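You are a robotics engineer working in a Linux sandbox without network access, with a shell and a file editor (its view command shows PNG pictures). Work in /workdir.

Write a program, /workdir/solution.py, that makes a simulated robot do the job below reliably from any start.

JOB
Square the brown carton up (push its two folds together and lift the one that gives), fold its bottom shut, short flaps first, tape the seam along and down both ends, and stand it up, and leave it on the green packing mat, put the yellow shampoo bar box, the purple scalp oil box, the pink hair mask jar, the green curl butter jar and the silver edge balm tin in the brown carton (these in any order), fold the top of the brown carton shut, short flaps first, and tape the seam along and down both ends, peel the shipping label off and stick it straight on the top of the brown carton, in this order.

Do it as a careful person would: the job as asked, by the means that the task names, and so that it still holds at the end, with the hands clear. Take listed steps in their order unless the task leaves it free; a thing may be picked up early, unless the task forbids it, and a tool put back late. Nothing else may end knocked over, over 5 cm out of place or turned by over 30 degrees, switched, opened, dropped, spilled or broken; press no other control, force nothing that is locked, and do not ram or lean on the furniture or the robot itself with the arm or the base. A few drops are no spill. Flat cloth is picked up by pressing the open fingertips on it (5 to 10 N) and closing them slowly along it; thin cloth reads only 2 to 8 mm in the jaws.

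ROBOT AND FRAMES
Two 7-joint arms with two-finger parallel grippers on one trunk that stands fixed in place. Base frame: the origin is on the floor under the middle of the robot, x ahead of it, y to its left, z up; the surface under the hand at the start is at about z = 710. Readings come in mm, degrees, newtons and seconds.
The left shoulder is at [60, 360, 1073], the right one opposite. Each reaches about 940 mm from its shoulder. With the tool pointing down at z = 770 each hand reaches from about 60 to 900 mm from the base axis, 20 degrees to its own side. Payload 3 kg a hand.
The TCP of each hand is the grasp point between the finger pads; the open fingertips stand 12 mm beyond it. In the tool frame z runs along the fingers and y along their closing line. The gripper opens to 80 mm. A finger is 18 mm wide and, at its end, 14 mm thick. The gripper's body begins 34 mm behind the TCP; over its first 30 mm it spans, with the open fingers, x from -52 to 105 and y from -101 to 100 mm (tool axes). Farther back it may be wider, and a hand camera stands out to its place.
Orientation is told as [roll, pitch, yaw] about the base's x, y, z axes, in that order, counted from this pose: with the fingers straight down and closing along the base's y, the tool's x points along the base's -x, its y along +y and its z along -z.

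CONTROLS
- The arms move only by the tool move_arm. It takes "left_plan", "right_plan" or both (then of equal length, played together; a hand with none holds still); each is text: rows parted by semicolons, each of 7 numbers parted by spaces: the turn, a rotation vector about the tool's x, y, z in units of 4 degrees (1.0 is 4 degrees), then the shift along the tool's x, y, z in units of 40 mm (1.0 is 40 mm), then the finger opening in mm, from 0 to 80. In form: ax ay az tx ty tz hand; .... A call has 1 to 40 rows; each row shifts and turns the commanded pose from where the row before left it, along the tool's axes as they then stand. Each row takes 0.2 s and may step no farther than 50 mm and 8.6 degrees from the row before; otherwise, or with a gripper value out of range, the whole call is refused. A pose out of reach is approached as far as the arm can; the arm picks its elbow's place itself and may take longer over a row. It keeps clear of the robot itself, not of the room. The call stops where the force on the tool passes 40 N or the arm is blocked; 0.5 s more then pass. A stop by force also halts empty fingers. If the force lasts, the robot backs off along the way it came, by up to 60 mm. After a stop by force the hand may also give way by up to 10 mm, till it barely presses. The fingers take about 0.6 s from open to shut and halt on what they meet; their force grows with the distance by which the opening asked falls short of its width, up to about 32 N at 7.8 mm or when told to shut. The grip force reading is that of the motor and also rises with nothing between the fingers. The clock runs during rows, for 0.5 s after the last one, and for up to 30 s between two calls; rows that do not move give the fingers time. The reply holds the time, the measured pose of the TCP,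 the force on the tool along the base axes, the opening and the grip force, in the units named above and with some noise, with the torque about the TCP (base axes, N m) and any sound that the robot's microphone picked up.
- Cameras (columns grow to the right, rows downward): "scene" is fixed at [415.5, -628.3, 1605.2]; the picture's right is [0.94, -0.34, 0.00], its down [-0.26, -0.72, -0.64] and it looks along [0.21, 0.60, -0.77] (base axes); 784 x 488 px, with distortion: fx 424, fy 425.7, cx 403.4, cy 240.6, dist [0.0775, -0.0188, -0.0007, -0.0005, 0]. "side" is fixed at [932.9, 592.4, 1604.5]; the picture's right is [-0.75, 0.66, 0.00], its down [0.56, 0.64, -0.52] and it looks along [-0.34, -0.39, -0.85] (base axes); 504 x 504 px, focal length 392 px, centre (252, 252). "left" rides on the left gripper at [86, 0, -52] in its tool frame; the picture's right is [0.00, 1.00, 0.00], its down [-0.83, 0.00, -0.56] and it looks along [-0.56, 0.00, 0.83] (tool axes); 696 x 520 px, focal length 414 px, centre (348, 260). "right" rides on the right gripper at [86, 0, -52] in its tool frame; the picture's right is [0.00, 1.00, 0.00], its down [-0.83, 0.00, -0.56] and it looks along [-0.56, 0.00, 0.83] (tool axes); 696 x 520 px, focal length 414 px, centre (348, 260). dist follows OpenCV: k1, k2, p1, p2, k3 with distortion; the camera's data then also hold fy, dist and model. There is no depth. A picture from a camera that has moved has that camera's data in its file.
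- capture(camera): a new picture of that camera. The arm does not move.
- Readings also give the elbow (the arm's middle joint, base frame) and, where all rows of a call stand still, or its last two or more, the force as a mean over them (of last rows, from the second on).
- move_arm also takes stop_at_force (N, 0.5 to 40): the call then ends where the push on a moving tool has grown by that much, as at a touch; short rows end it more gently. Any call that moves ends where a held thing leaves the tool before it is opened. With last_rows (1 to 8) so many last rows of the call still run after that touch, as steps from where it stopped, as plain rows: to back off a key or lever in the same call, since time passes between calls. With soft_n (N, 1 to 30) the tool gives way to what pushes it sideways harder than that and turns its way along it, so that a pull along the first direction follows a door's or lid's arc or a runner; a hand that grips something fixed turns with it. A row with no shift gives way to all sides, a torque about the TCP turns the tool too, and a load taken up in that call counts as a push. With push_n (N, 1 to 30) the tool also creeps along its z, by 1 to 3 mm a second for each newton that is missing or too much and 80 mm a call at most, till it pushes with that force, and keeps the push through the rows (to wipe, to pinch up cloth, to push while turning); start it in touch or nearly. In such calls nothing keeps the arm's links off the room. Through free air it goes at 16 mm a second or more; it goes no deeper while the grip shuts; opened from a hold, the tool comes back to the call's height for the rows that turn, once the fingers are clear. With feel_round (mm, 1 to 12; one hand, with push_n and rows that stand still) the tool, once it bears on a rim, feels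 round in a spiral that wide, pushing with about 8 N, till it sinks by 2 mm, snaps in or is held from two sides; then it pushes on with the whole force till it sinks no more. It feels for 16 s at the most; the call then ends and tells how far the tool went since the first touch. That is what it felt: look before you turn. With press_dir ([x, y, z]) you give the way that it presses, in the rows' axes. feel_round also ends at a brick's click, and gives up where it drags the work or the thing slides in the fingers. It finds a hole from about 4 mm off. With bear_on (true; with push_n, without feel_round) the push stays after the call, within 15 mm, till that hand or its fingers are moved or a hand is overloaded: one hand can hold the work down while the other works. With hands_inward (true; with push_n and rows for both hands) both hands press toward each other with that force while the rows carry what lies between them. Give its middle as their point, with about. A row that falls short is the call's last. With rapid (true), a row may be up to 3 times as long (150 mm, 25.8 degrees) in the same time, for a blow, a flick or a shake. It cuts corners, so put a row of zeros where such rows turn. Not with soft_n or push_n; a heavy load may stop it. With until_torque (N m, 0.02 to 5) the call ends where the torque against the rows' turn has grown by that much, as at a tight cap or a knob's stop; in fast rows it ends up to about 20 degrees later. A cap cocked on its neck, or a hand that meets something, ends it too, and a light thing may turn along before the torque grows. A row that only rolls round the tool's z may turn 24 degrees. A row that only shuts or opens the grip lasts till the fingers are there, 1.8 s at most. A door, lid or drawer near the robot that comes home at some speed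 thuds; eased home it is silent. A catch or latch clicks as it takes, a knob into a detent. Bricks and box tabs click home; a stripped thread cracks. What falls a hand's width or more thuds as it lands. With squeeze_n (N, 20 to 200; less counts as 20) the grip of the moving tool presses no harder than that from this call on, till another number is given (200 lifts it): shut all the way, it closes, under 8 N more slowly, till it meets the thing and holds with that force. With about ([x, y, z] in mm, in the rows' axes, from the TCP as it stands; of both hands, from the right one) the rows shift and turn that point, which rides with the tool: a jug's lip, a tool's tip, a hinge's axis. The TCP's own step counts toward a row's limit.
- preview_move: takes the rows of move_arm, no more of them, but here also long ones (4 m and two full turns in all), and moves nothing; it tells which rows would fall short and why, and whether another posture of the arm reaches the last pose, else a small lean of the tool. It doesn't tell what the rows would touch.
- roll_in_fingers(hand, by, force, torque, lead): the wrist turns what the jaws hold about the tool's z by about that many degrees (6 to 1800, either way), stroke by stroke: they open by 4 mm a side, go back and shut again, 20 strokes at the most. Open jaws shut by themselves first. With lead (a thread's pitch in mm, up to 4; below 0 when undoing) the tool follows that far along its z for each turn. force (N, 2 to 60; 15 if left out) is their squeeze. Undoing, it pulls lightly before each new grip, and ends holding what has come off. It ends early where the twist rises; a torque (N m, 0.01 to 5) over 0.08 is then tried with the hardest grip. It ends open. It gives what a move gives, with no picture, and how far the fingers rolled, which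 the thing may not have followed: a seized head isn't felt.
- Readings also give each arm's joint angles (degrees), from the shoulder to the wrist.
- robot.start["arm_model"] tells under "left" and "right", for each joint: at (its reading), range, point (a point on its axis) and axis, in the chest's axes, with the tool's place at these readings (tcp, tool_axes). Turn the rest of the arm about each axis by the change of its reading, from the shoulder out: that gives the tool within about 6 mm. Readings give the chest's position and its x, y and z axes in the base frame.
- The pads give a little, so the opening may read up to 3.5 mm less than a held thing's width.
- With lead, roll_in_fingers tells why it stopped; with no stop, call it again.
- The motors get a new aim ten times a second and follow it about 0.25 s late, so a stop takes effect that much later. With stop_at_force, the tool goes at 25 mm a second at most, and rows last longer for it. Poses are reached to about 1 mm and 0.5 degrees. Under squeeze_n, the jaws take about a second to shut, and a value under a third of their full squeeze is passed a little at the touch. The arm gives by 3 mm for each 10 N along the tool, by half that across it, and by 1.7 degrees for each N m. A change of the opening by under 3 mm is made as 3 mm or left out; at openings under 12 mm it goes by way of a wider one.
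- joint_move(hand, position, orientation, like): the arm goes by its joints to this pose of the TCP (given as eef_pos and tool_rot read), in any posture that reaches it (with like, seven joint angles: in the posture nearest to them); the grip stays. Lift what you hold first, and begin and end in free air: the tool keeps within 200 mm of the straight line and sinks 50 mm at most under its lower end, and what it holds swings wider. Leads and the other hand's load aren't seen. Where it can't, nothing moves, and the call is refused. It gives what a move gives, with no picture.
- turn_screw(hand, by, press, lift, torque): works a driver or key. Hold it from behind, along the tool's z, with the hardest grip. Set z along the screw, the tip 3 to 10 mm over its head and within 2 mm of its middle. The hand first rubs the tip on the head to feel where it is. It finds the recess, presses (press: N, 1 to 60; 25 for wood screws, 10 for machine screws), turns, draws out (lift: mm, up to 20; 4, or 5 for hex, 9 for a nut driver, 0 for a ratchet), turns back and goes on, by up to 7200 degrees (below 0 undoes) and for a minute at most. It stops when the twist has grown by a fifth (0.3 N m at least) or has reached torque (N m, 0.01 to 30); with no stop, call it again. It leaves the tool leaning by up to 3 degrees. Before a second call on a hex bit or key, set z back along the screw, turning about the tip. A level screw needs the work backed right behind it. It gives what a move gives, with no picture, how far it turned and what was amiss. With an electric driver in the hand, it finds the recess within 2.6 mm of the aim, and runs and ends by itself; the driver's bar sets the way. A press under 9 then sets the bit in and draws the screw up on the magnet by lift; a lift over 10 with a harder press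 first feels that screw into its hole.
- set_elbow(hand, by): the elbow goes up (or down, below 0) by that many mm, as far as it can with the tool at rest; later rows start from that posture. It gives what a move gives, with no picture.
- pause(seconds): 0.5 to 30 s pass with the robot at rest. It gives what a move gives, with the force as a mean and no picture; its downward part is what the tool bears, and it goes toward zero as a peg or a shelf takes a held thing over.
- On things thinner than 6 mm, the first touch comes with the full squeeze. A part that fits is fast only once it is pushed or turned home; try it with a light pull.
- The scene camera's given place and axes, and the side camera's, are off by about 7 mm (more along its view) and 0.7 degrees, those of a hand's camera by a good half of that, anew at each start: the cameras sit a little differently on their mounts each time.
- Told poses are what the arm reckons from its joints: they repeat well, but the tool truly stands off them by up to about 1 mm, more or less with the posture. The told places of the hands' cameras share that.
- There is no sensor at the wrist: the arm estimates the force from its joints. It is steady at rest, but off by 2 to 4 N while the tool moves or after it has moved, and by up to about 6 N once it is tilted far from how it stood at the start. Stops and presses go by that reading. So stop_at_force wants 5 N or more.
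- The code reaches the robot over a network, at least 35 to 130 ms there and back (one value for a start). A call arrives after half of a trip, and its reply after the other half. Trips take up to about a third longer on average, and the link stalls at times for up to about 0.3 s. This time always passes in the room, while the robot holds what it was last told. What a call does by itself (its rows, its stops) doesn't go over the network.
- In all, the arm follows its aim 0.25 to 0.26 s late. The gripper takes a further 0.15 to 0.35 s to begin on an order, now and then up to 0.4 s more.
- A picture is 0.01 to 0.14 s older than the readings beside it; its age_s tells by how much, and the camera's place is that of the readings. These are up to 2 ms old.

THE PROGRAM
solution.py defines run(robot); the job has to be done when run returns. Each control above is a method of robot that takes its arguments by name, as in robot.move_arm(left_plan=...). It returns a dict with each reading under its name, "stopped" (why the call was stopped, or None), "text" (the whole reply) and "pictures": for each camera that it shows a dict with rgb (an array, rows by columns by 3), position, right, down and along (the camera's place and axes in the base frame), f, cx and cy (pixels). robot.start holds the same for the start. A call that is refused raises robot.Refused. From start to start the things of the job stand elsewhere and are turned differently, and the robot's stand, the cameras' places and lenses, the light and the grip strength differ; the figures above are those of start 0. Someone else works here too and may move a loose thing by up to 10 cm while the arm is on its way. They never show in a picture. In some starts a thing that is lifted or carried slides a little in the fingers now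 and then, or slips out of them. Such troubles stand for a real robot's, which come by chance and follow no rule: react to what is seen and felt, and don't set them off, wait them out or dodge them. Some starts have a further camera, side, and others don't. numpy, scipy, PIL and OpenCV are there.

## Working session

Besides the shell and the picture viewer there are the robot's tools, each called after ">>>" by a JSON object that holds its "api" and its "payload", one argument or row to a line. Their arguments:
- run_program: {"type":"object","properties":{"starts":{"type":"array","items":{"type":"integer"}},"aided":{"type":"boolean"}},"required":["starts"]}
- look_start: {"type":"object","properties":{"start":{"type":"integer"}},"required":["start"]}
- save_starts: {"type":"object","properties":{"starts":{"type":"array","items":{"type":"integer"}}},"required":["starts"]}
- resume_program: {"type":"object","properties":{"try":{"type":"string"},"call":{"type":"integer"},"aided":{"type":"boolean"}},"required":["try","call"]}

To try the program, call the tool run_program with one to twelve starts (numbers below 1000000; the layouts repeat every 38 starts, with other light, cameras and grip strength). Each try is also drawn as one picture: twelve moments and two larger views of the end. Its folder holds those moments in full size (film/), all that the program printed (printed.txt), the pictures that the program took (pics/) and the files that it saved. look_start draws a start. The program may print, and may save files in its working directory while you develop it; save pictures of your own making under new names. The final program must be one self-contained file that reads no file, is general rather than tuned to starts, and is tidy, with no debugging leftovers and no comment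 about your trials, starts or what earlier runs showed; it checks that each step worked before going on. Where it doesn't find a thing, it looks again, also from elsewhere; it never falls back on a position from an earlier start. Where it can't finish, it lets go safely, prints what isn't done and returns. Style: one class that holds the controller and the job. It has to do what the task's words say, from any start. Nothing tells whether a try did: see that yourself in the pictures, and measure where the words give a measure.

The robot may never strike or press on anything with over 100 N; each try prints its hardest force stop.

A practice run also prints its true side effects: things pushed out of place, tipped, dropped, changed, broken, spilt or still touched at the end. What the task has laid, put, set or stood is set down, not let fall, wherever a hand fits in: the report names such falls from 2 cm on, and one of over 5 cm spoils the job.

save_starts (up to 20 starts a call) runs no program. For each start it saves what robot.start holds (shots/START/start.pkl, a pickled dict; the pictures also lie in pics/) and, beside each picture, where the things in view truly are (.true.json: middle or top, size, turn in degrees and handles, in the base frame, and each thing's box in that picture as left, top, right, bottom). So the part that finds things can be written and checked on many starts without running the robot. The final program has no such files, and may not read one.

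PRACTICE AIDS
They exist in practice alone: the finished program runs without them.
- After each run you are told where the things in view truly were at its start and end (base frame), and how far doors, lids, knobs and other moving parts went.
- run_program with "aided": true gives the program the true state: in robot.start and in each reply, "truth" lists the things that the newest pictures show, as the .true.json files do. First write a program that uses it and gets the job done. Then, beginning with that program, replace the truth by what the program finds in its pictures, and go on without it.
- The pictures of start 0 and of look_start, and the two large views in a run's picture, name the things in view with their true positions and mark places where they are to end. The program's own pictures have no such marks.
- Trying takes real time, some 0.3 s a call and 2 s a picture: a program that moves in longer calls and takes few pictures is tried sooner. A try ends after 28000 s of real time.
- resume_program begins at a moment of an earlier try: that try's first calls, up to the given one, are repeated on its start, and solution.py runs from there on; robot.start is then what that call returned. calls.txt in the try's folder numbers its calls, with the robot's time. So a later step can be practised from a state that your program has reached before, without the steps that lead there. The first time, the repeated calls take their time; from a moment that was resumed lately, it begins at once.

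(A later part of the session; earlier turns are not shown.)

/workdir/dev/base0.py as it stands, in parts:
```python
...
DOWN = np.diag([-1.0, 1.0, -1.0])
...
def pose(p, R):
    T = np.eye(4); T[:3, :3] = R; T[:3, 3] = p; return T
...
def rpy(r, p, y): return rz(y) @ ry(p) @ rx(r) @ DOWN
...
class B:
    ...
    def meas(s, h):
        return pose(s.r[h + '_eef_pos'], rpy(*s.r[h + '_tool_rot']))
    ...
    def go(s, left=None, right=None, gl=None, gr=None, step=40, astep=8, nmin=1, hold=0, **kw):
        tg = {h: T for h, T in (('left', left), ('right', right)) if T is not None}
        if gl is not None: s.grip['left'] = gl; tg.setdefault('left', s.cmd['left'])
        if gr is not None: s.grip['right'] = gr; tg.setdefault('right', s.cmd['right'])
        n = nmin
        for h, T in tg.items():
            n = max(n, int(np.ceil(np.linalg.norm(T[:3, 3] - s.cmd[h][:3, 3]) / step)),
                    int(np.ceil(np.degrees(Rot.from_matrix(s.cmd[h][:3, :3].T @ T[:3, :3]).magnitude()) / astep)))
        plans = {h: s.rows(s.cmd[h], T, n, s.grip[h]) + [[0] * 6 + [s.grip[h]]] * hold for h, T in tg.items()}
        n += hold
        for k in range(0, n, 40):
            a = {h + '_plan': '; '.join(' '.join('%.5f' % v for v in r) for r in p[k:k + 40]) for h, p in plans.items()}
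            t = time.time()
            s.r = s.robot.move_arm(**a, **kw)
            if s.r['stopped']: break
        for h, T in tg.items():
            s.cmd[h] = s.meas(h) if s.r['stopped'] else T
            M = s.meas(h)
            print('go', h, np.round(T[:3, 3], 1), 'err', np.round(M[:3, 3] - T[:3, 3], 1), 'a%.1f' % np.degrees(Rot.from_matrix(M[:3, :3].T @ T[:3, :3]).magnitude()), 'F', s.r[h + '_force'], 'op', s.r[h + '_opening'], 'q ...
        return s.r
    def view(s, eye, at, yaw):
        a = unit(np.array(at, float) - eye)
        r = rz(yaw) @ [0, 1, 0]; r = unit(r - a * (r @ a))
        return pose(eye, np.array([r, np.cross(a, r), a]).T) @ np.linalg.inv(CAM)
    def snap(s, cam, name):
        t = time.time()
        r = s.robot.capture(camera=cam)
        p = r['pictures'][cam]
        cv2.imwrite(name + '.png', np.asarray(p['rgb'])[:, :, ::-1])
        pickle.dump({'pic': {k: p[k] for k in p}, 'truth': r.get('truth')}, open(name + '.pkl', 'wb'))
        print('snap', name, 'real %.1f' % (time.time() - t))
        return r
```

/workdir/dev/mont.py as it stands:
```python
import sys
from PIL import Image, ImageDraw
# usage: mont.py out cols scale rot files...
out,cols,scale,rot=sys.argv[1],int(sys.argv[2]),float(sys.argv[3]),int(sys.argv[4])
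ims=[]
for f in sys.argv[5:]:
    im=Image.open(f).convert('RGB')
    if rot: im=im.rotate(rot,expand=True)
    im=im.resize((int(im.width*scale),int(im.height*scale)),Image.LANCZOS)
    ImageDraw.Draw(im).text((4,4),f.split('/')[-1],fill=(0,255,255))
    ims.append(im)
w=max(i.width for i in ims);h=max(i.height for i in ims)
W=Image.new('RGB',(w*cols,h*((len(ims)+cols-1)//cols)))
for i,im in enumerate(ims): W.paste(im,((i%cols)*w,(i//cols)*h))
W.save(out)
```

View /workdir/v/a.png

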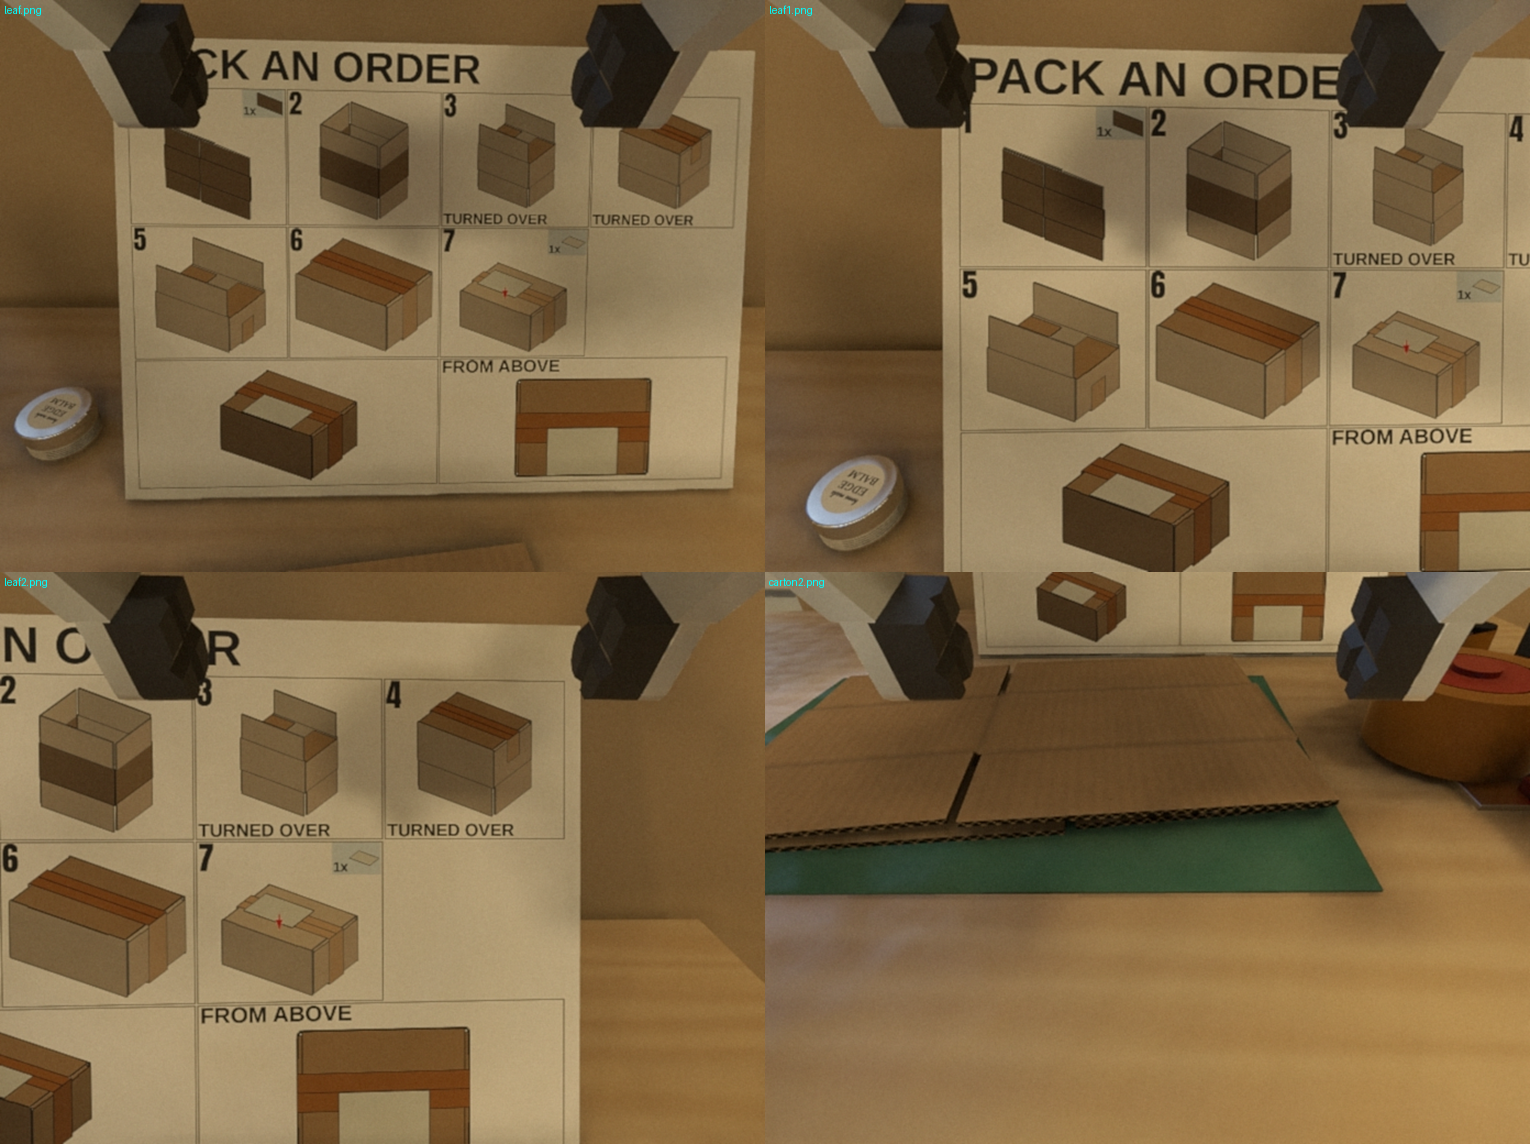

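View /workdir/v/b.png

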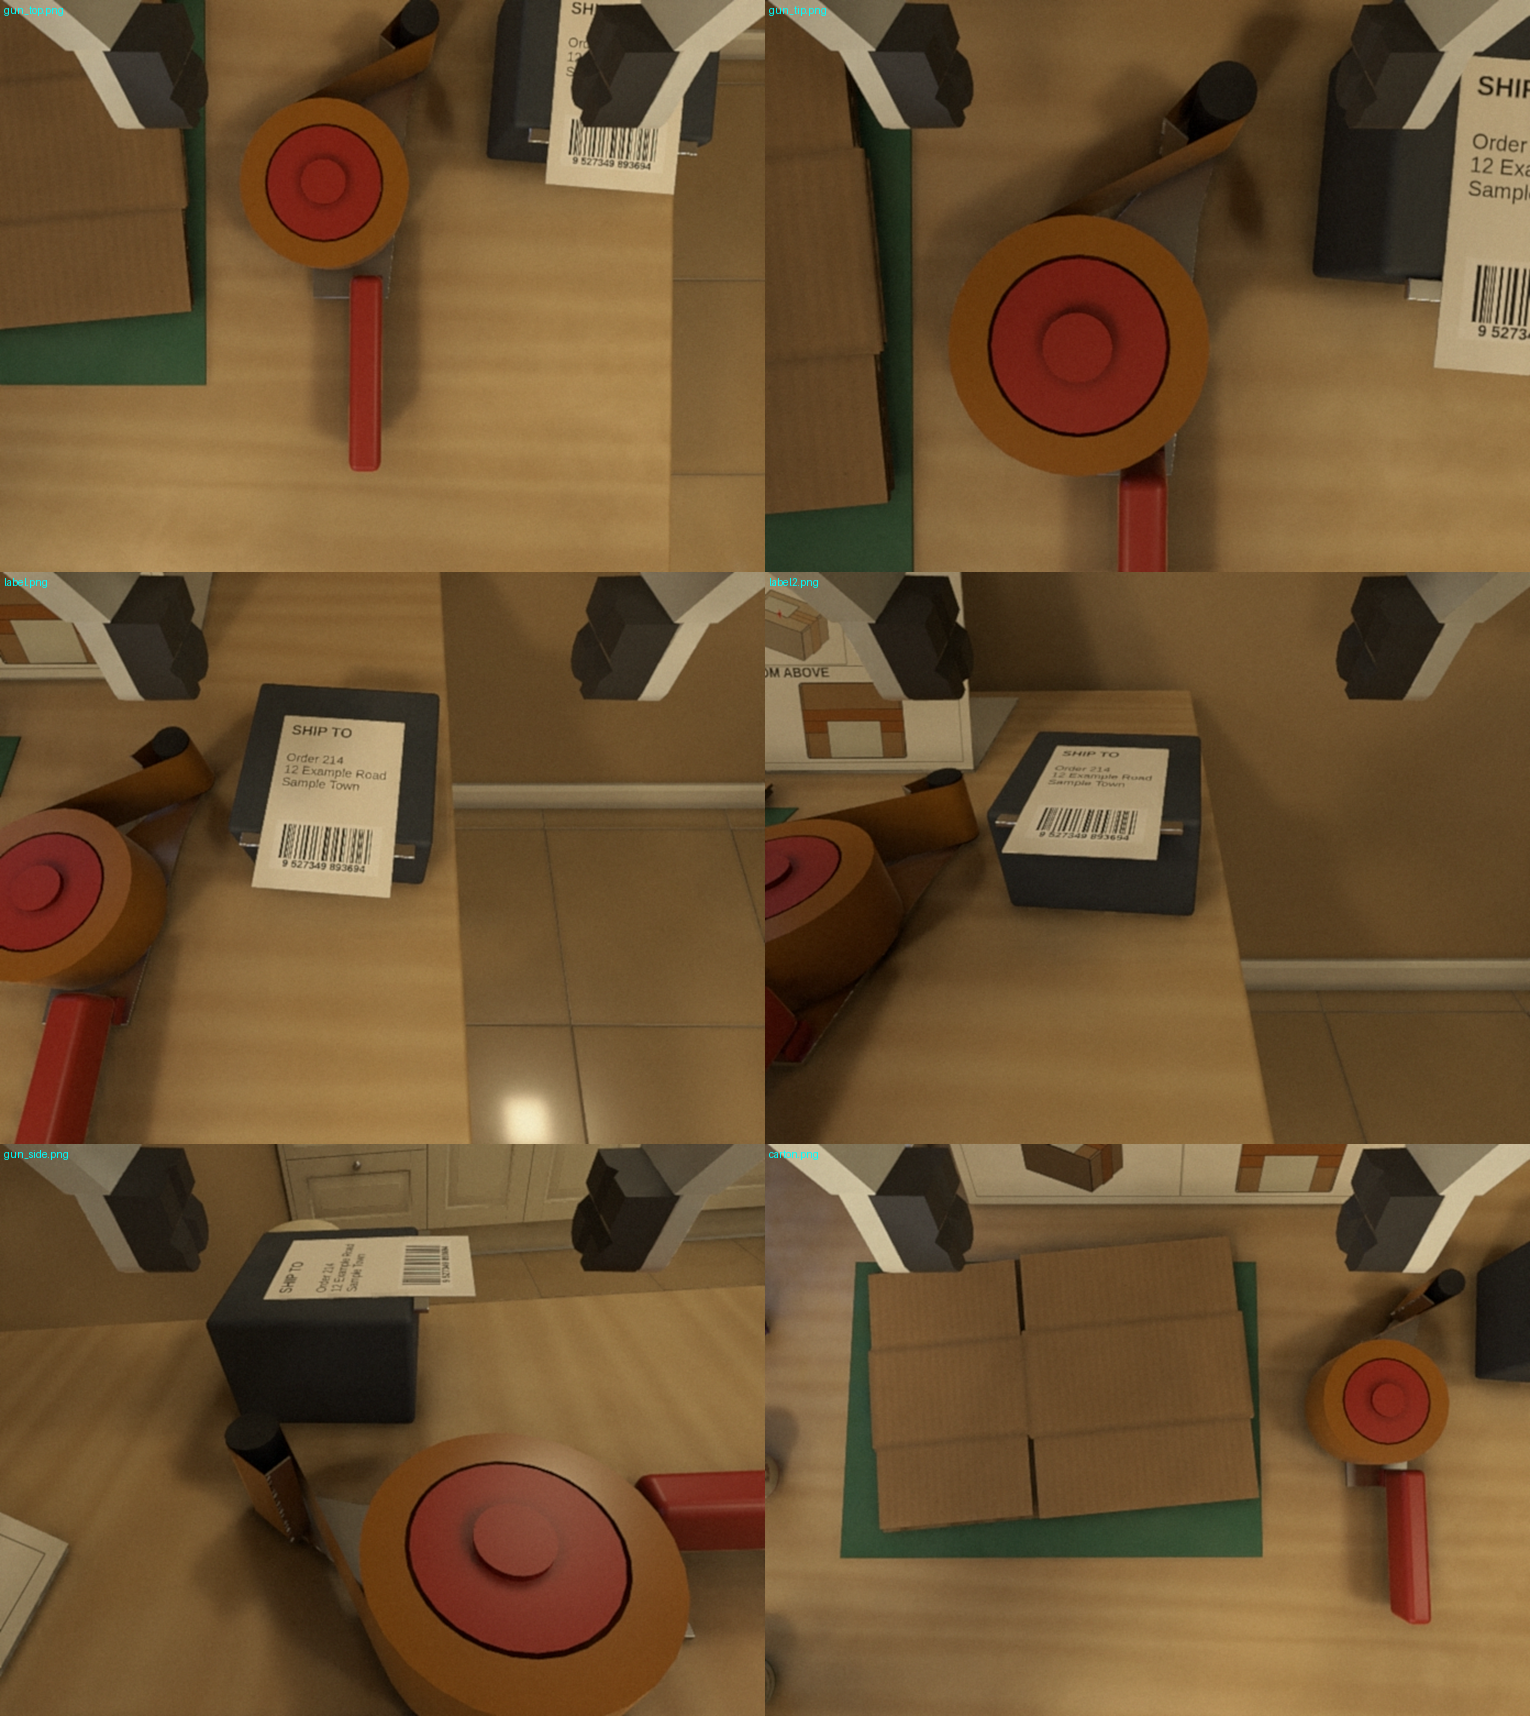

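```bash
cd /workdir; python3 - <<'EOF'
s=open('dev/base0.py').read()
s=s.replace("""            s.cmd[h] = s.meas(h) if s.r['stopped'] else T
            M = s.meas(h)
""","""            M = s.meas(h)
            s.cmd[h] = M if s.r['stopped'] or np.linalg.norm(M[:3, 3] - T[:3, 3]) > 2 + 0.3 * np.linalg.norm(s.r[h + '_force']) else T
""")
s=s.replace("    def snap(s","""    def tr(s, pre=''):
        out = []
        for t in s.r.get('truth') or []:
            n = t['name']
            if n == 'brown carton': out.append('C%s y%s t%s' % (t['centre'], t['yaw'], t['tilt']))
            elif 'now' in t: out.append(''.join(w[:2] for w in n.split()[2:]) + '=%.0f' % t['now'])
            elif n == 'red tape gun': out.append('G%s y%s t%s' % (t['centre'], t['yaw'], t['tilt']))
        print('   ', pre, ' '.join(sorted(out)))
    def snap(s""")
s=s.replace("        p = r['pictures'][cam]\n","        p = r['pictures'][cam]; s.r = r\n")
open('dev/base0.py','w').write(s)
EOF
cat > dev/e2.py <<'EOF'
def run(robot):
    b = B(robot)
    L = np.array([480, 230, 950.])
    b.go(left=pose(L, rpy(0, 0, 0)), right=b.view([480, -110, 1020], L + [0, 0, 40], 90) )
    b.snap('right', 'h0')
    b.go(left=pose(L, rpy(0, 0, -90))); b.snap('right', 'h1')
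    b.go(left=pose(L, rpy(0, 0, 90)), gl=0, hold=4); b.snap('right', 'h2')
    b.go(left=pose(L + [0, -100, 30], rpy(-60, 0, 0)), gl=40, hold=4); b.snap('right', 'h3')
    b.go(left=pose(L + [0, -150, 30], rpy(0, 0, 0)), gl=0, hold=4); b.snap('right', 'h4')
    b.go(left=pose(L + [0, -150, 30], rpy(0, 0, 90)), gl=30, hold=4); b.snap('right', 'h5')
    b.go(right=pose([450, -200, 1000], DOWN), left=pose([420, 150, 800], DOWN), gl=0)
    b.go(left=pose([420, 150, 730], DOWN))
    b.go(left=pose([420, 150, 724], DOWN))
    for z in (722, 721, 720, 718, 716):
        b.go(left=pose([420, 150, z], DOWN))
    for k in range(3): b.go(left=b.cmd['left'])
    b.go(left=pose([420, 150, 740], DOWN))
    b.go(left=pose([420, 150, 700], DOWN), stop_at_force=5, step=5)
    print(b.r['text'])
    b.go(left=pose([420, 150, 800], DOWN))
    r = robot.preview_move(left_plan='0 0 0 -20 0 0 0'); print(r)
    r = robot.preview_move(left_plan='0 0 0 -2 0 0 0'); print(r['text'])
    b.tr()
EOF
cat dev/base0.py dev/e2.py > solution.py
```

```text
(no output)
```

>>> {"api": "run_program", "payload": {
  "starts": [0],
  "aided": true
}}

```text
start 0: the program ran to its end; ended at 40 s after 28 calls; force stops 1, the hardest at 46 N; side effects: none; picture: runs/004_start0/film.png
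truly, at the start (base frame, mm): brown carton middle [675.0, 123.0, 714.0], turned -85.0 degrees; green packing mat top [660.0, 55.0, 712.0], turned -90.0 degrees; yellow shampoo bar box middle [687.0, 489.0, 725.0], turned -23.0 degrees; brown carton inside top [631.0, 119.0, 790.0], turned -85.0 degrees; purple scalp oil box middle [729.0, 384.0, 727.0], turned -65.0 degrees; pink hair mask jar middle [592.0, 341.0, 731.0], turned 34.0 degrees; green curl butter jar middle [403.0, 332.0, 731.0], turned 111.0 degrees; silver edge balm tin middle [920.0, 211.0, 724.0], turned 70.0 degrees; shipping label middle [706.0, -417.0, 785.0], turned -95.0 degrees; brown carton back bottom flap middle [600.0, -34.0, 723.0], turned to 0.0 degrees (shut 90.0, open 0.0); brown carton right bottom flap middle [607.0, -64.0, 716.0], turned to -0.0 degrees (shut 90.0, open 0.0); brown carton back wall middle [689.0, -26.0, 723.0], turned to 178.0 degrees (shut 90.0, open 0.0); brown carton front bottom flap middle [586.0, 115.0, 714.0], turned to 0.0 degrees (shut 90.0, open 0.0); brown carton right wall middle [692.0, -56.0, 716.0], turned to 2.0 degrees (shut 90.0, open 0.0); brown carton left bottom flap middle [588.0, 146.0, 720.0], turned to 0.0 degrees (shut 90.0, open 0.0); red tape gun middle [620.0, -250.0, 739.0], turned 0.0 degrees
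truly, at the end (base frame, mm): brown carton middle [675.0, 123.0, 714.0], turned -85.0 degrees; green packing mat top [660.0, 55.0, 712.0], turned -90.0 degrees; yellow shampoo bar box middle [687.0, 489.0, 725.0], turned -23.0 degrees; brown carton inside top [631.0, 119.0, 790.0], turned -85.0 degrees; purple scalp oil box middle [729.0, 384.0, 727.0], turned -65.0 degrees; pink hair mask jar middle [592.0, 341.0, 731.0], turned 34.0 degrees; green curl butter jar middle [403.0, 332.0, 731.0], turned 111.0 degrees; silver edge balm tin middle [920.0, 211.0, 724.0], turned 70.0 degrees; shipping label middle [706.0, -417.0, 785.0], turned -95.0 degrees; brown carton left bottom flap middle [588.0, 146.0, 720.0], turned to 0.0 degrees (shut 90.0, open 0.0); brown carton front bottom flap middle [586.0, 115.0, 714.0], turned to 0.0 degrees (shut 90.0, open 0.0); brown carton left wall middle [672.0, 153.0, 720.0], turned to 2.0 degrees (shut 90.0, open 0.0); brown carton back bottom flap middle [600.0, -34.0, 723.0], turned to 0.0 degrees (shut 90.0, open 0.0); brown carton right bottom flap middle [607.0, -64.0, 716.0], turned to -0.0 degrees (shut 90.0, open 0.0); red tape gun middle [620.0, -250.0, 739.0], turned 0.0 degrees; brown carton back wall middle [689.0, -26.0, 723.0], turned to 178.0 degrees (shut 90.0, open 0.0)
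truly, parts that move: brown carton back bottom flap turns from 90 (shut) to 0 (open) degrees: 0 at the start, 0 to 0 on the way, 0 at the end; brown carton right bottom flap turns from 90 (shut) to 0 (open) degrees: -0 at the start, -0 to -0 on the way, -0 at the end; brown carton back wall turns from 90 (shut) to 0 (open) degrees: 178 at the start, 178 to 178 on the way, 178 at the end; brown carton front bottom flap turns from 90 (shut) to 0 (open) degrees: 0 at the start, 0 to 0 on the way, 0 at the end; brown carton right wall turns from 90 (shut) to 0 (open) degrees: 2 at the start, 2 to 2 on the way, 2 at the end; brown carton left bottom flap turns from 90 (shut) to 0 (open) degrees: 0 at the start, 0 to 0 on the way, 0 at the end; brown carton left wall turns from 90 (shut) to 0 (open) degrees: 2 at the start, 2 to 2 on the way, 2 at the end; brown carton left top flap turns from 90 (shut) to 0 (open) degrees: 0 at the start, 0 to 0 on the way, 0 at the end
oot_top_z': [710.0, 740.0]}, {'name': 'brown carton inside', 'top': [631.0, 119.0, 790.0], 'size': [198.0, 138.0], 'yaw': -85.0}, {'name': 'purple scalp oil box', 'centre': [729.0, 384.0, 727.0], 'size': [90.0, 34.0, 34.0], 'yaw': -65.0, 'tilt': 0, 'foot_top_z': [710.0, 744.0]}, {'name': 'pink hair mask jar', 'centre': [592.0, 341.0, 731.0], 'size': [52.0, 52.0, 42.0], 'yaw': 34.0, 'tilt': 0, 'foot_top_z': [710.0, 752.0]}, {'name': 'green curl butter jar', 'centre': [403.0, 332.0, 731.0], 'size': [52.0, 52.0, 42.0], 'yaw': 111.0, 'tilt': 0, 'foot_top_z': [710.0, 752.0]}, {'name': 'silver edge balm tin', 'centre': [920.0, 211.0, 724.0], 'size': [50.0, 50.0, 28.0], 'yaw': 70.0, 'tilt': 0, 'foot_top_z': [710.0, 738.0]}, {'name': 'shipping label', 'centre': [706.0, -417.0, 785.0], 'size': [76.0, 114.0, 0.0], 'yaw':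 -95.0, 'tilt': 0, 'foot_top_z': [784.0, 786.0]}, {'name': 'brown carton left bottom flap', 'centre': [588.0, 146.0, 720.0], 'handles': [[560.0, 119.0, 721.0]], 'moves': 'turns', 'axis': [0.09, -1.0, 0.03], 'pivot': [626.0, 149.0, 720.0], 'now': 0.0, 'shut_open': [90.0, 0.0]}, {'name': 'brown carton front bottom flap', 'centre': [586.0, 115.0, 714.0], 'handles': [[554.0, 146.0, 714.0]], 'moves': 'turns', 'axis': [-0.09, 1.0, 0.0], 'pivot': [624.0, 119.0, 714.0], 'now': 0.0, 'shut_open': [90.0, 0.0]}, {'name': 'brown carton left wall', 'centre': [672.0, 153.0, 720.0], 'moves': 'turns', 'axis': [-1.0, -0.09, 0.0], 'pivot': [679.0, 79.0, 721.0], 'now': 2.0, 'shut_open': [90.0, 0.0]}, {'name': 'brown carton back bottom flap', 'centre': [600.0, -34.0, 723.0], 'handles': [[574.0, -71.0, 723.0]], 'moves': 'turns', 'axis': [0.09, -1.0, 0.0], 'pivot': [638.0, -31.0, 723.0], 'now': 0.0, 'shut_open': [90.0, 0.0]}, {'name': 'brown carton right bottom flap', 'centre': [607.0, -64.0, 716.0], 'handles': [[575.0, -43.0, 716.0]], 'moves': 'turns', 'axis': [-0.09, 1.0, -0.03], 'pivot': [645.0, -60.0, 716.0], 'now': -0.0, 'shut_open': [90.0, 0.0]}, {'name': 'red tape gun', 'centre': [620.0, -250.0, 739.0], 'size': [307.0, 125.0, 58.0], 'yaw': 0.0, 'tilt': 0, 'foot_top_z': [710.0, 768.0], 'handles': [[526.0, -267.0, 739.0]]}, {'name': 'brown carton back wall', 'centre': [689.0, -26.0, 723.0], 'moves': 'turns', 'axis': [-1.0, -0.09, 0.0], 'pivot': [698.0, -130.0, 721.0], 'now': 178.0, 'shut_open': [90.0, 0.0]}], 'pictures': {}}
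every row is in reach
     C[675.0, 123.0, 714.0] y-85.0 t0 G[620.0, -250.0, 739.0] y0.0 t0 babofl=0 bawa=178 frbofl=0 lebofl=0 lewa=2 ribofl=-0
```

```bash
cd /workdir; R=runs/004_start0; cut -c1-230 $R/printed.txt | grep -v snap; python3 dev/mont.py v/a.png 2 1.1 180 $R/h?.png
```

```text
go left [480. 230. 950.] err [ 0.5 -1.1  0.1] a0.1 F [-0.1, 1.4, 0.0] op 80.1 q [  3  -8  15 147   3  40  15]  real 3.2 t 3.2
go right [ 480.   -15.3 1053.7] err [-0.7  0.1  0.4] a0.2 F [-1.1, 0.5, -0.9] op 80.1 q [  39   -6   -7  136   71   44 -111]  real 3.2 t 3.2
go left [480. 230. 950.] err [ 0.5 -1.1  0.1] a0.2 F [-0.3, 1.7, -0.3] op 80.1 q [ 10  -7   8 147   2  40 -74]  real 2.6 t 6.4
go left [480. 230. 950.] err [ 0.1 -0.7  0. ] a0.1 F [-0.4, 1.8, -0.4] op 0.0 q [ -3  -8  21 147   4  40 104]  real 5.2 t 12.6
go left [480. 130. 980.] err [ 0.8 -0.8  0.6] a0.2 F [0.6, 2.6, 0.1] op 40.0 q [ 19  -2  -6 145  80  59 -46]  real 4.4 t 16.9
go left [480.  80. 980.] err [ 0.6 -0.7  0.5] a0.3 F [1.7, 1.8, -1.5] op 0.0 q [ 23   0  11 134   0  47  34]  real 3.2 t 20.1
go left [480.  80. 980.] err [ -9.3 -12.1  -1.5] a59.0 F [-0.2, -0.4, -0.7] op 30.0 q [-52 -28  87 134  33  49  44] stopped in row 7 (left hand): the force on the tool passed its limit at 46 N (the readings are from after the stop
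go left [420. 150. 800.] err [-4.8 -0.8  1. ] a1.3 F [0.3, 0.7, 0.6] op 0.0 q [-91 -24 130 149  52  24  -6]  real 3.2 t 27.7
go right [ 450. -200. 1000.] err [10.4  0.4  2.2] a1.1 F [0.0, -0.4, -1.0] op 80.1 q [  6 -16  16 146   5  48  19]  real 3.2 t 27.7
go left [420. 150. 730.] err [0.1 0.7 0.1] a0.3 F [0.3, 0.6, 0.4] op 0.0 q [-103  -36  146  141   70   21  -20]  real 1.7 t 28.7
go left [420. 150. 724.] err [0.9 0.3 0. ] a0.2 F [-0.1, 0.4, 0.8] op 0.0 q [-102  -38  145  140   73   22  -22]  real 1.0 t 29.5
go left [420. 150. 722.] err [ 0.6 -0.1  0.4] a0.2 F [-0.8, 0.3, 3.1] op 0.0 q [-102  -39  145  140   73   22  -22]  real 0.9 t 30.4
go left [420. 150. 721.] err [ 0.6 -0.1  1.4] a0.2 F [0.0, 0.1, 3.2] op 0.0 q [-102  -39  145  140   73   22  -22]  real 0.9 t 31.2
go left [420. 150. 720.] err [ 0.6 -0.1  2.4] a0.1 F [-0.7, 0.5, 5.9] op 0.0 q [-102  -39  145  140   73   22  -23]  real 0.8 t 32.0
go left [420. 150. 718.] err [ 0.6 -0.1  4.4] a0.1 F [-0.5, 1.5, 11.7] op 0.0 q [-100  -39  144  140   75   23  -23]  real 1.0 t 32.9
go left [420. 150. 716.] err [ 0.6 -0.1  6.4] a0.1 F [-2.7, 2.0, 18.1] op 0.0 q [-100  -39  144  140   75   23  -23]  real 1.9 t 33.7
go left [420. 150. 716.] err [ 0.6 -0.1  6.4] a0.1 F [-2.7, 1.9, 17.9] op 0.0 q [-100  -39  144  140   75   23  -23]  real 0.9 t 34.5
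go left [420. 150. 716.] err [ 0.6 -0.1  6.4] a0.1 F [-2.7, 1.8, 18.0] op 0.0 q [-100  -39  144  140   75   23  -23]  real 0.8 t 35.3
go left [420. 150. 716.] err [ 0.6 -0.1  6.4] a0.1 F [-2.7, 1.9, 18.0] op 0.0 q [-100  -39  144  140   75   23  -23]  real 0.7 t 36.1
go left [420. 150. 740.] err [ 0.7  0.5 -0.6] a0.2 F [0.3, 0.4, -0.4] op 0.0 q [-98 -37 141 142  71  24 -20]  real 0.8 t 37.0
go left [420. 150. 700.] err [ 0.7  0.2 22.3] a0.2 F [0.7, 2.1, 1.0] op 0.0 q [-100  -40  143  140   75   23  -23] stopped in row 5 (left hand): the force on the tool changed by as much as was asked; the commanded pose now lies on
time_s: 38.7
left_eef_pos: [420.7, 150.2, 722.3]
left_tool_rot: [0.2, 0.1, 0.1]
left_force: [0.7, 2.1, 1.0]
left_moment: [-0.2, -0.05, -0.09]
left_opening: 0.0
left_grasp_force: 25.2
left_joint angles: [-99.5, -39.8, 143.1, 140.1, 74.8, 23.4, -23.1]
left_elbow: [151.2, 118.9, 1272.9]
right_eef_pos: [460.4, -199.2, 1002.2]
right_tool_rot: [0.1, -0.9, -0.5]
right_force: [0.0, -0.5, -1.4]
right_moment: [0.02, 0.03, 0.04]
right_opening: 80.1
right_grasp_force: 0.2
right_joint angles: [6.4, -15.6, 15.5, 146.4, 5.2, 47.9, 18.4]
right_elbow: [49.0, -339.0, 1398.9]
left joints allow a turn about the tool's z of: [200.0, -140.0]
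chest position: [-0.1, 0.0, 1073.2]
chest axes: [[1.0, 0.0, 0.0001], [0.0, 1.0, 0.0], [-0.0001, 0.0, 1.0]]
stops so far: 1, the hardest at 46 N
stopped in row 5 (left hand): the force on the tool changed by as much as was asked; the commanded pose now lies on the row's line, as far along as the tool got
go left [420. 150. 800.] err [-0.3 -0.2  0.1] a0.1 F [-0.4, 1.0, -0.7] op 0.0 q [-86 -28 126 148  57  27 -10]  real 1.7 t 39.7
{'stopped': None, 'text': 'left hand would fall short: row 1 (row 1: the arm is stretched; short by 384.0 mm and 0.0 degrees; no clear posture reaches the last pose from here)', 'left hand would fall short': 'row 1 (row 1: the arm
every row is in reach
     C[675.0, 123.0, 714.0] y-85.0 t0 G[620.0, -250.0, 739.0] y0.0 t0 babofl=0 bawa=178 frbofl=0 lebofl=0 lewa=2 ribofl=-0
```

View /workdir/v/a.png

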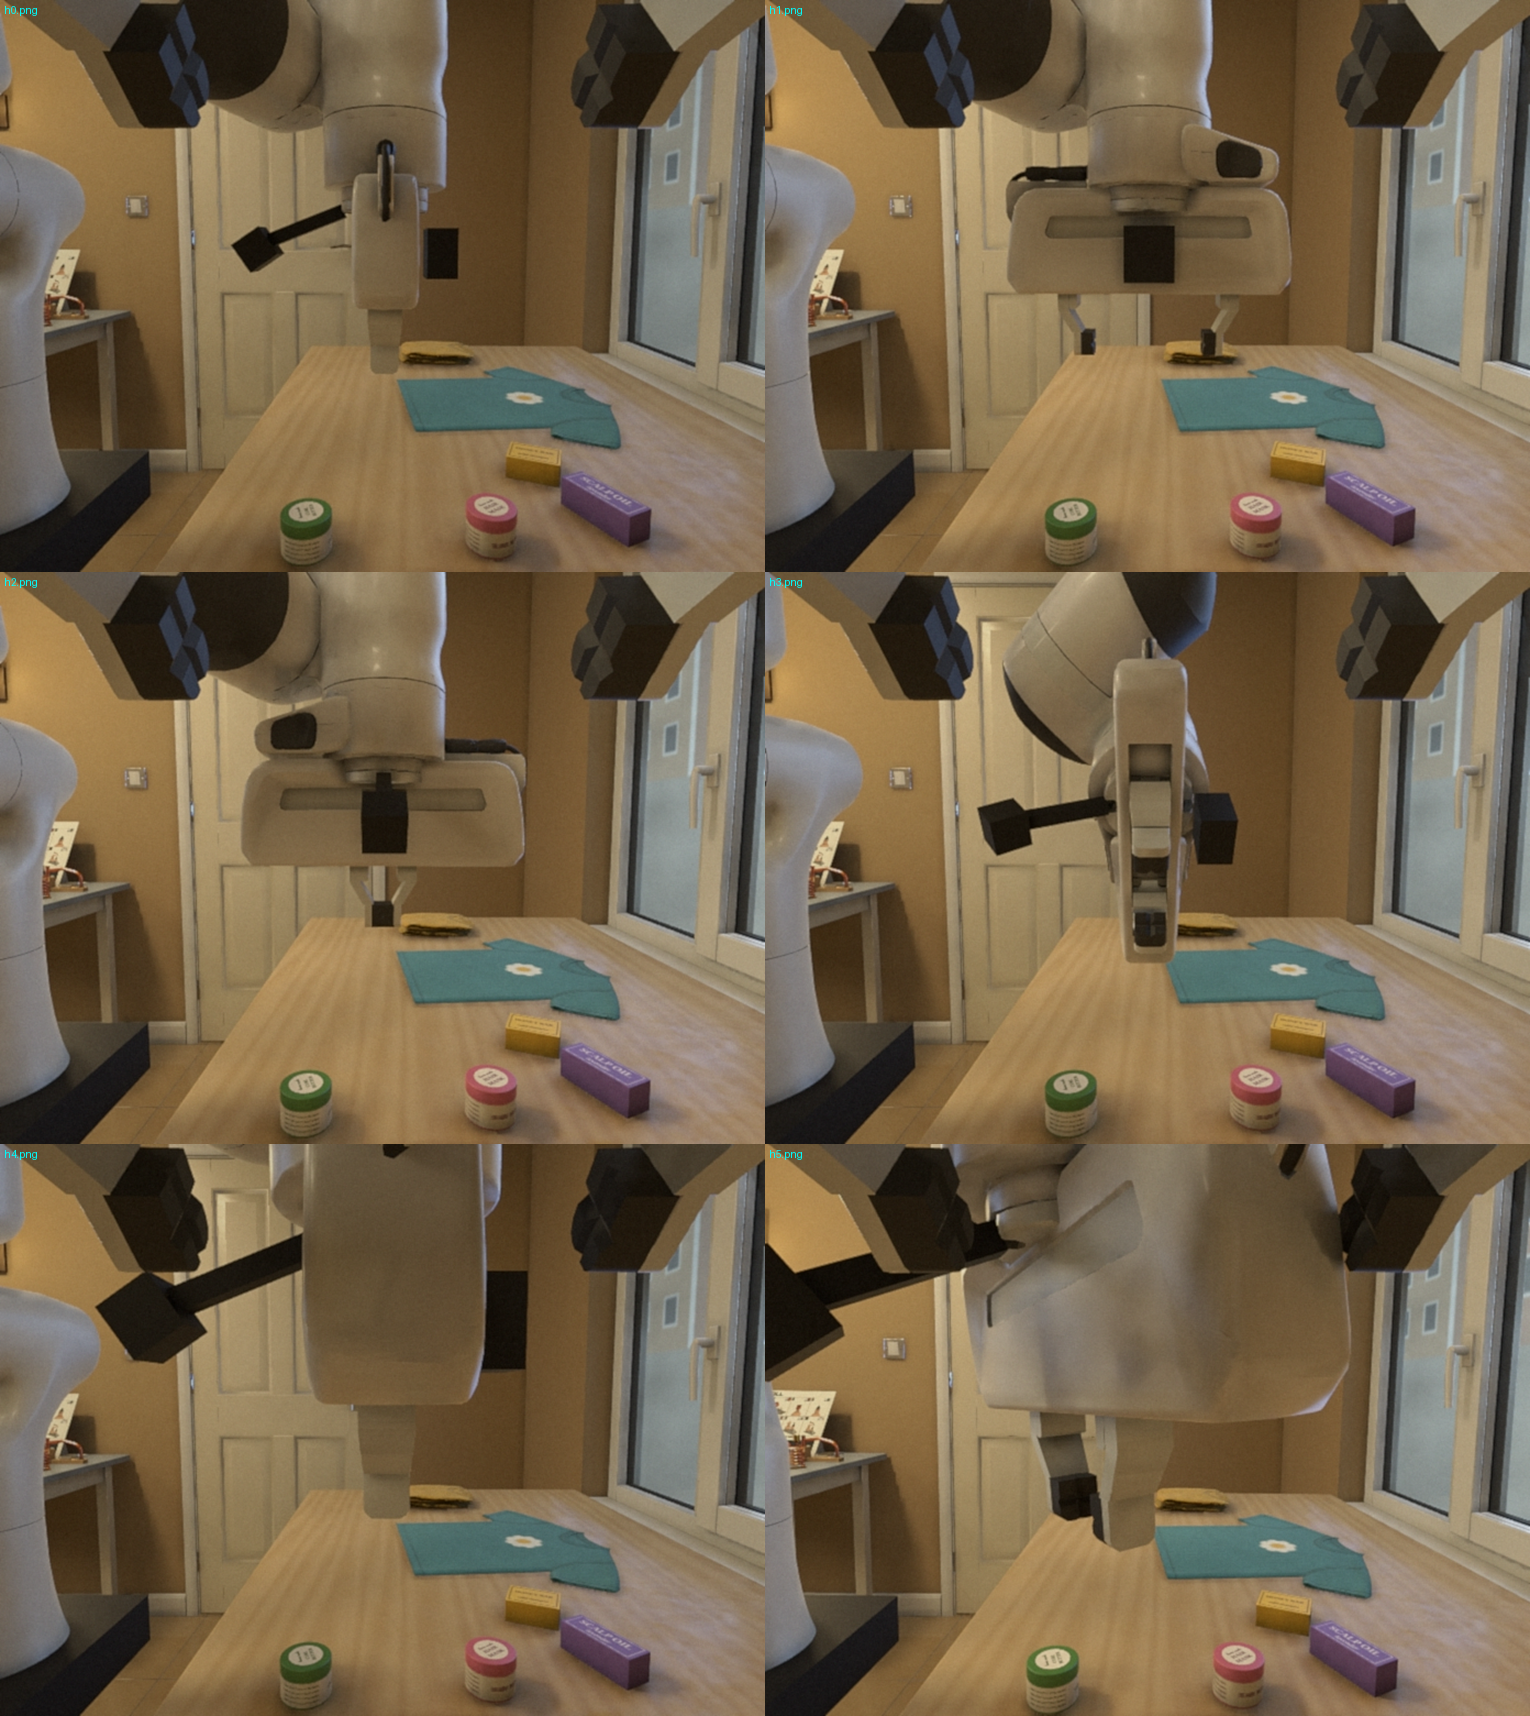

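```bash
cd /workdir; cat > dev/ortho.py <<'EOF'
import pickle, numpy as np, cv2, json
def load(f):
    if f.endswith('.pkl'): return pickle.load(open(f,'rb'))['pic']
    p=json.load(open(f[:-4]+'.json')); p['rgb']=cv2.imread(f)[:,:,::-1].copy(); return p
def proj(p,P):
    d=np.asarray(P,float)-p['position']
    z=d@np.asarray(p['along']); x=d@np.asarray(p['right'])/z; y=d@np.asarray(p['down'])/z
    if 'dist' in p:
        k1,k2,p1,p2,k3=p['dist']; r2=x*x+y*y; k=1+k1*r2+k2*r2**2+k3*r2**3
        x,y=x*k+2*p1*x*y+p2*(r2+2*x*x), y*k+p1*(r2+2*y*y)+2*p2*x*y
    return np.stack([p['cx']+p['f']*x,p['cy']+p.get('fy',p['f'])*y],-1)
def ortho(p,o,U,V,ur,vr,s,grid=20):
    u=np.arange(ur[0],ur[1],1/s); v=np.arange(vr[1],vr[0],-1/s)
    uu,vv=np.meshgrid(u,v)
    P=np.asarray(o,float)+uu[...,None]*np.asarray(U,float)+vv[...,None]*np.asarray(V,float)
    q=(proj(p,P)-0.5).astype(np.float32)
    im=cv2.remap(np.asarray(p['rgb'])[:,:,::-1].copy(),q[...,0],q[...,1],cv2.INTER_CUBIC)
    im=np.clip(255*(im/255.)**0.7,0,255).astype(np.uint8)
    if grid:
        ov=im.copy()
        for a in range(int(np.ceil(ur[0]/grid))*grid,int(ur[1]),grid):
            c=int(round((a-ur[0])*s)); cv2.line(ov,(c,0),(c,im.shape[0]),(255,255,0),1); 
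        for a in range(int(np.ceil(vr[0]/grid))*grid,int(vr[1]),grid):
            r=int(round((vr[1]-a)*s)); cv2.line(ov,(0,r),(im.shape[1],r),(255,255,0),1)
        im=cv2.addWeighted(im,0.7,ov,0.3,0)
        for a in range(int(np.ceil(ur[0]/grid))*grid,int(ur[1]),grid):
            cv2.putText(im,str(a),(int((a-ur[0])*s)+2,12),0,0.38,(255,255,255),1)
        for a in range(int(np.ceil(vr[0]/grid))*grid,int(vr[1]),grid):
            cv2.putText(im,str(a),(2,int((vr[1]-a)*s)-2),0,0.38,(255,255,255),1)
    return im
EOF
python3 - <<'EOF'
import sys; sys.path.insert(0,'dev')
from ortho import *
R='runs/004_start0/'
a=ortho(load(R+'h0.pkl'),[480.5,229,950],[1,0,0],[0,0,1],(-125,125),(-30,220),3)
b=ortho(load(R+'h1.pkl'),[480.5,229,950],[1,0,0],[0,0,1],(-125,125),(-30,220),3)
R='runs/003_start0/'
c=ortho(load(R+'gun_top.pkl'),[0,0,755],[1,0,0],[0,1,0],(450,800),(-330,-170),4)
d=ortho(load(R+'gun_tip.pkl'),[0,0,766],[1,0,0],[0,1,0],(620,795),(-330,-220),8,10)
cv2.imwrite('v/a.png',np.hstack([a,b])); cv2.imwrite('v/b.png',np.vstack([c,d]))
EOF
```

```text
(no output)
```

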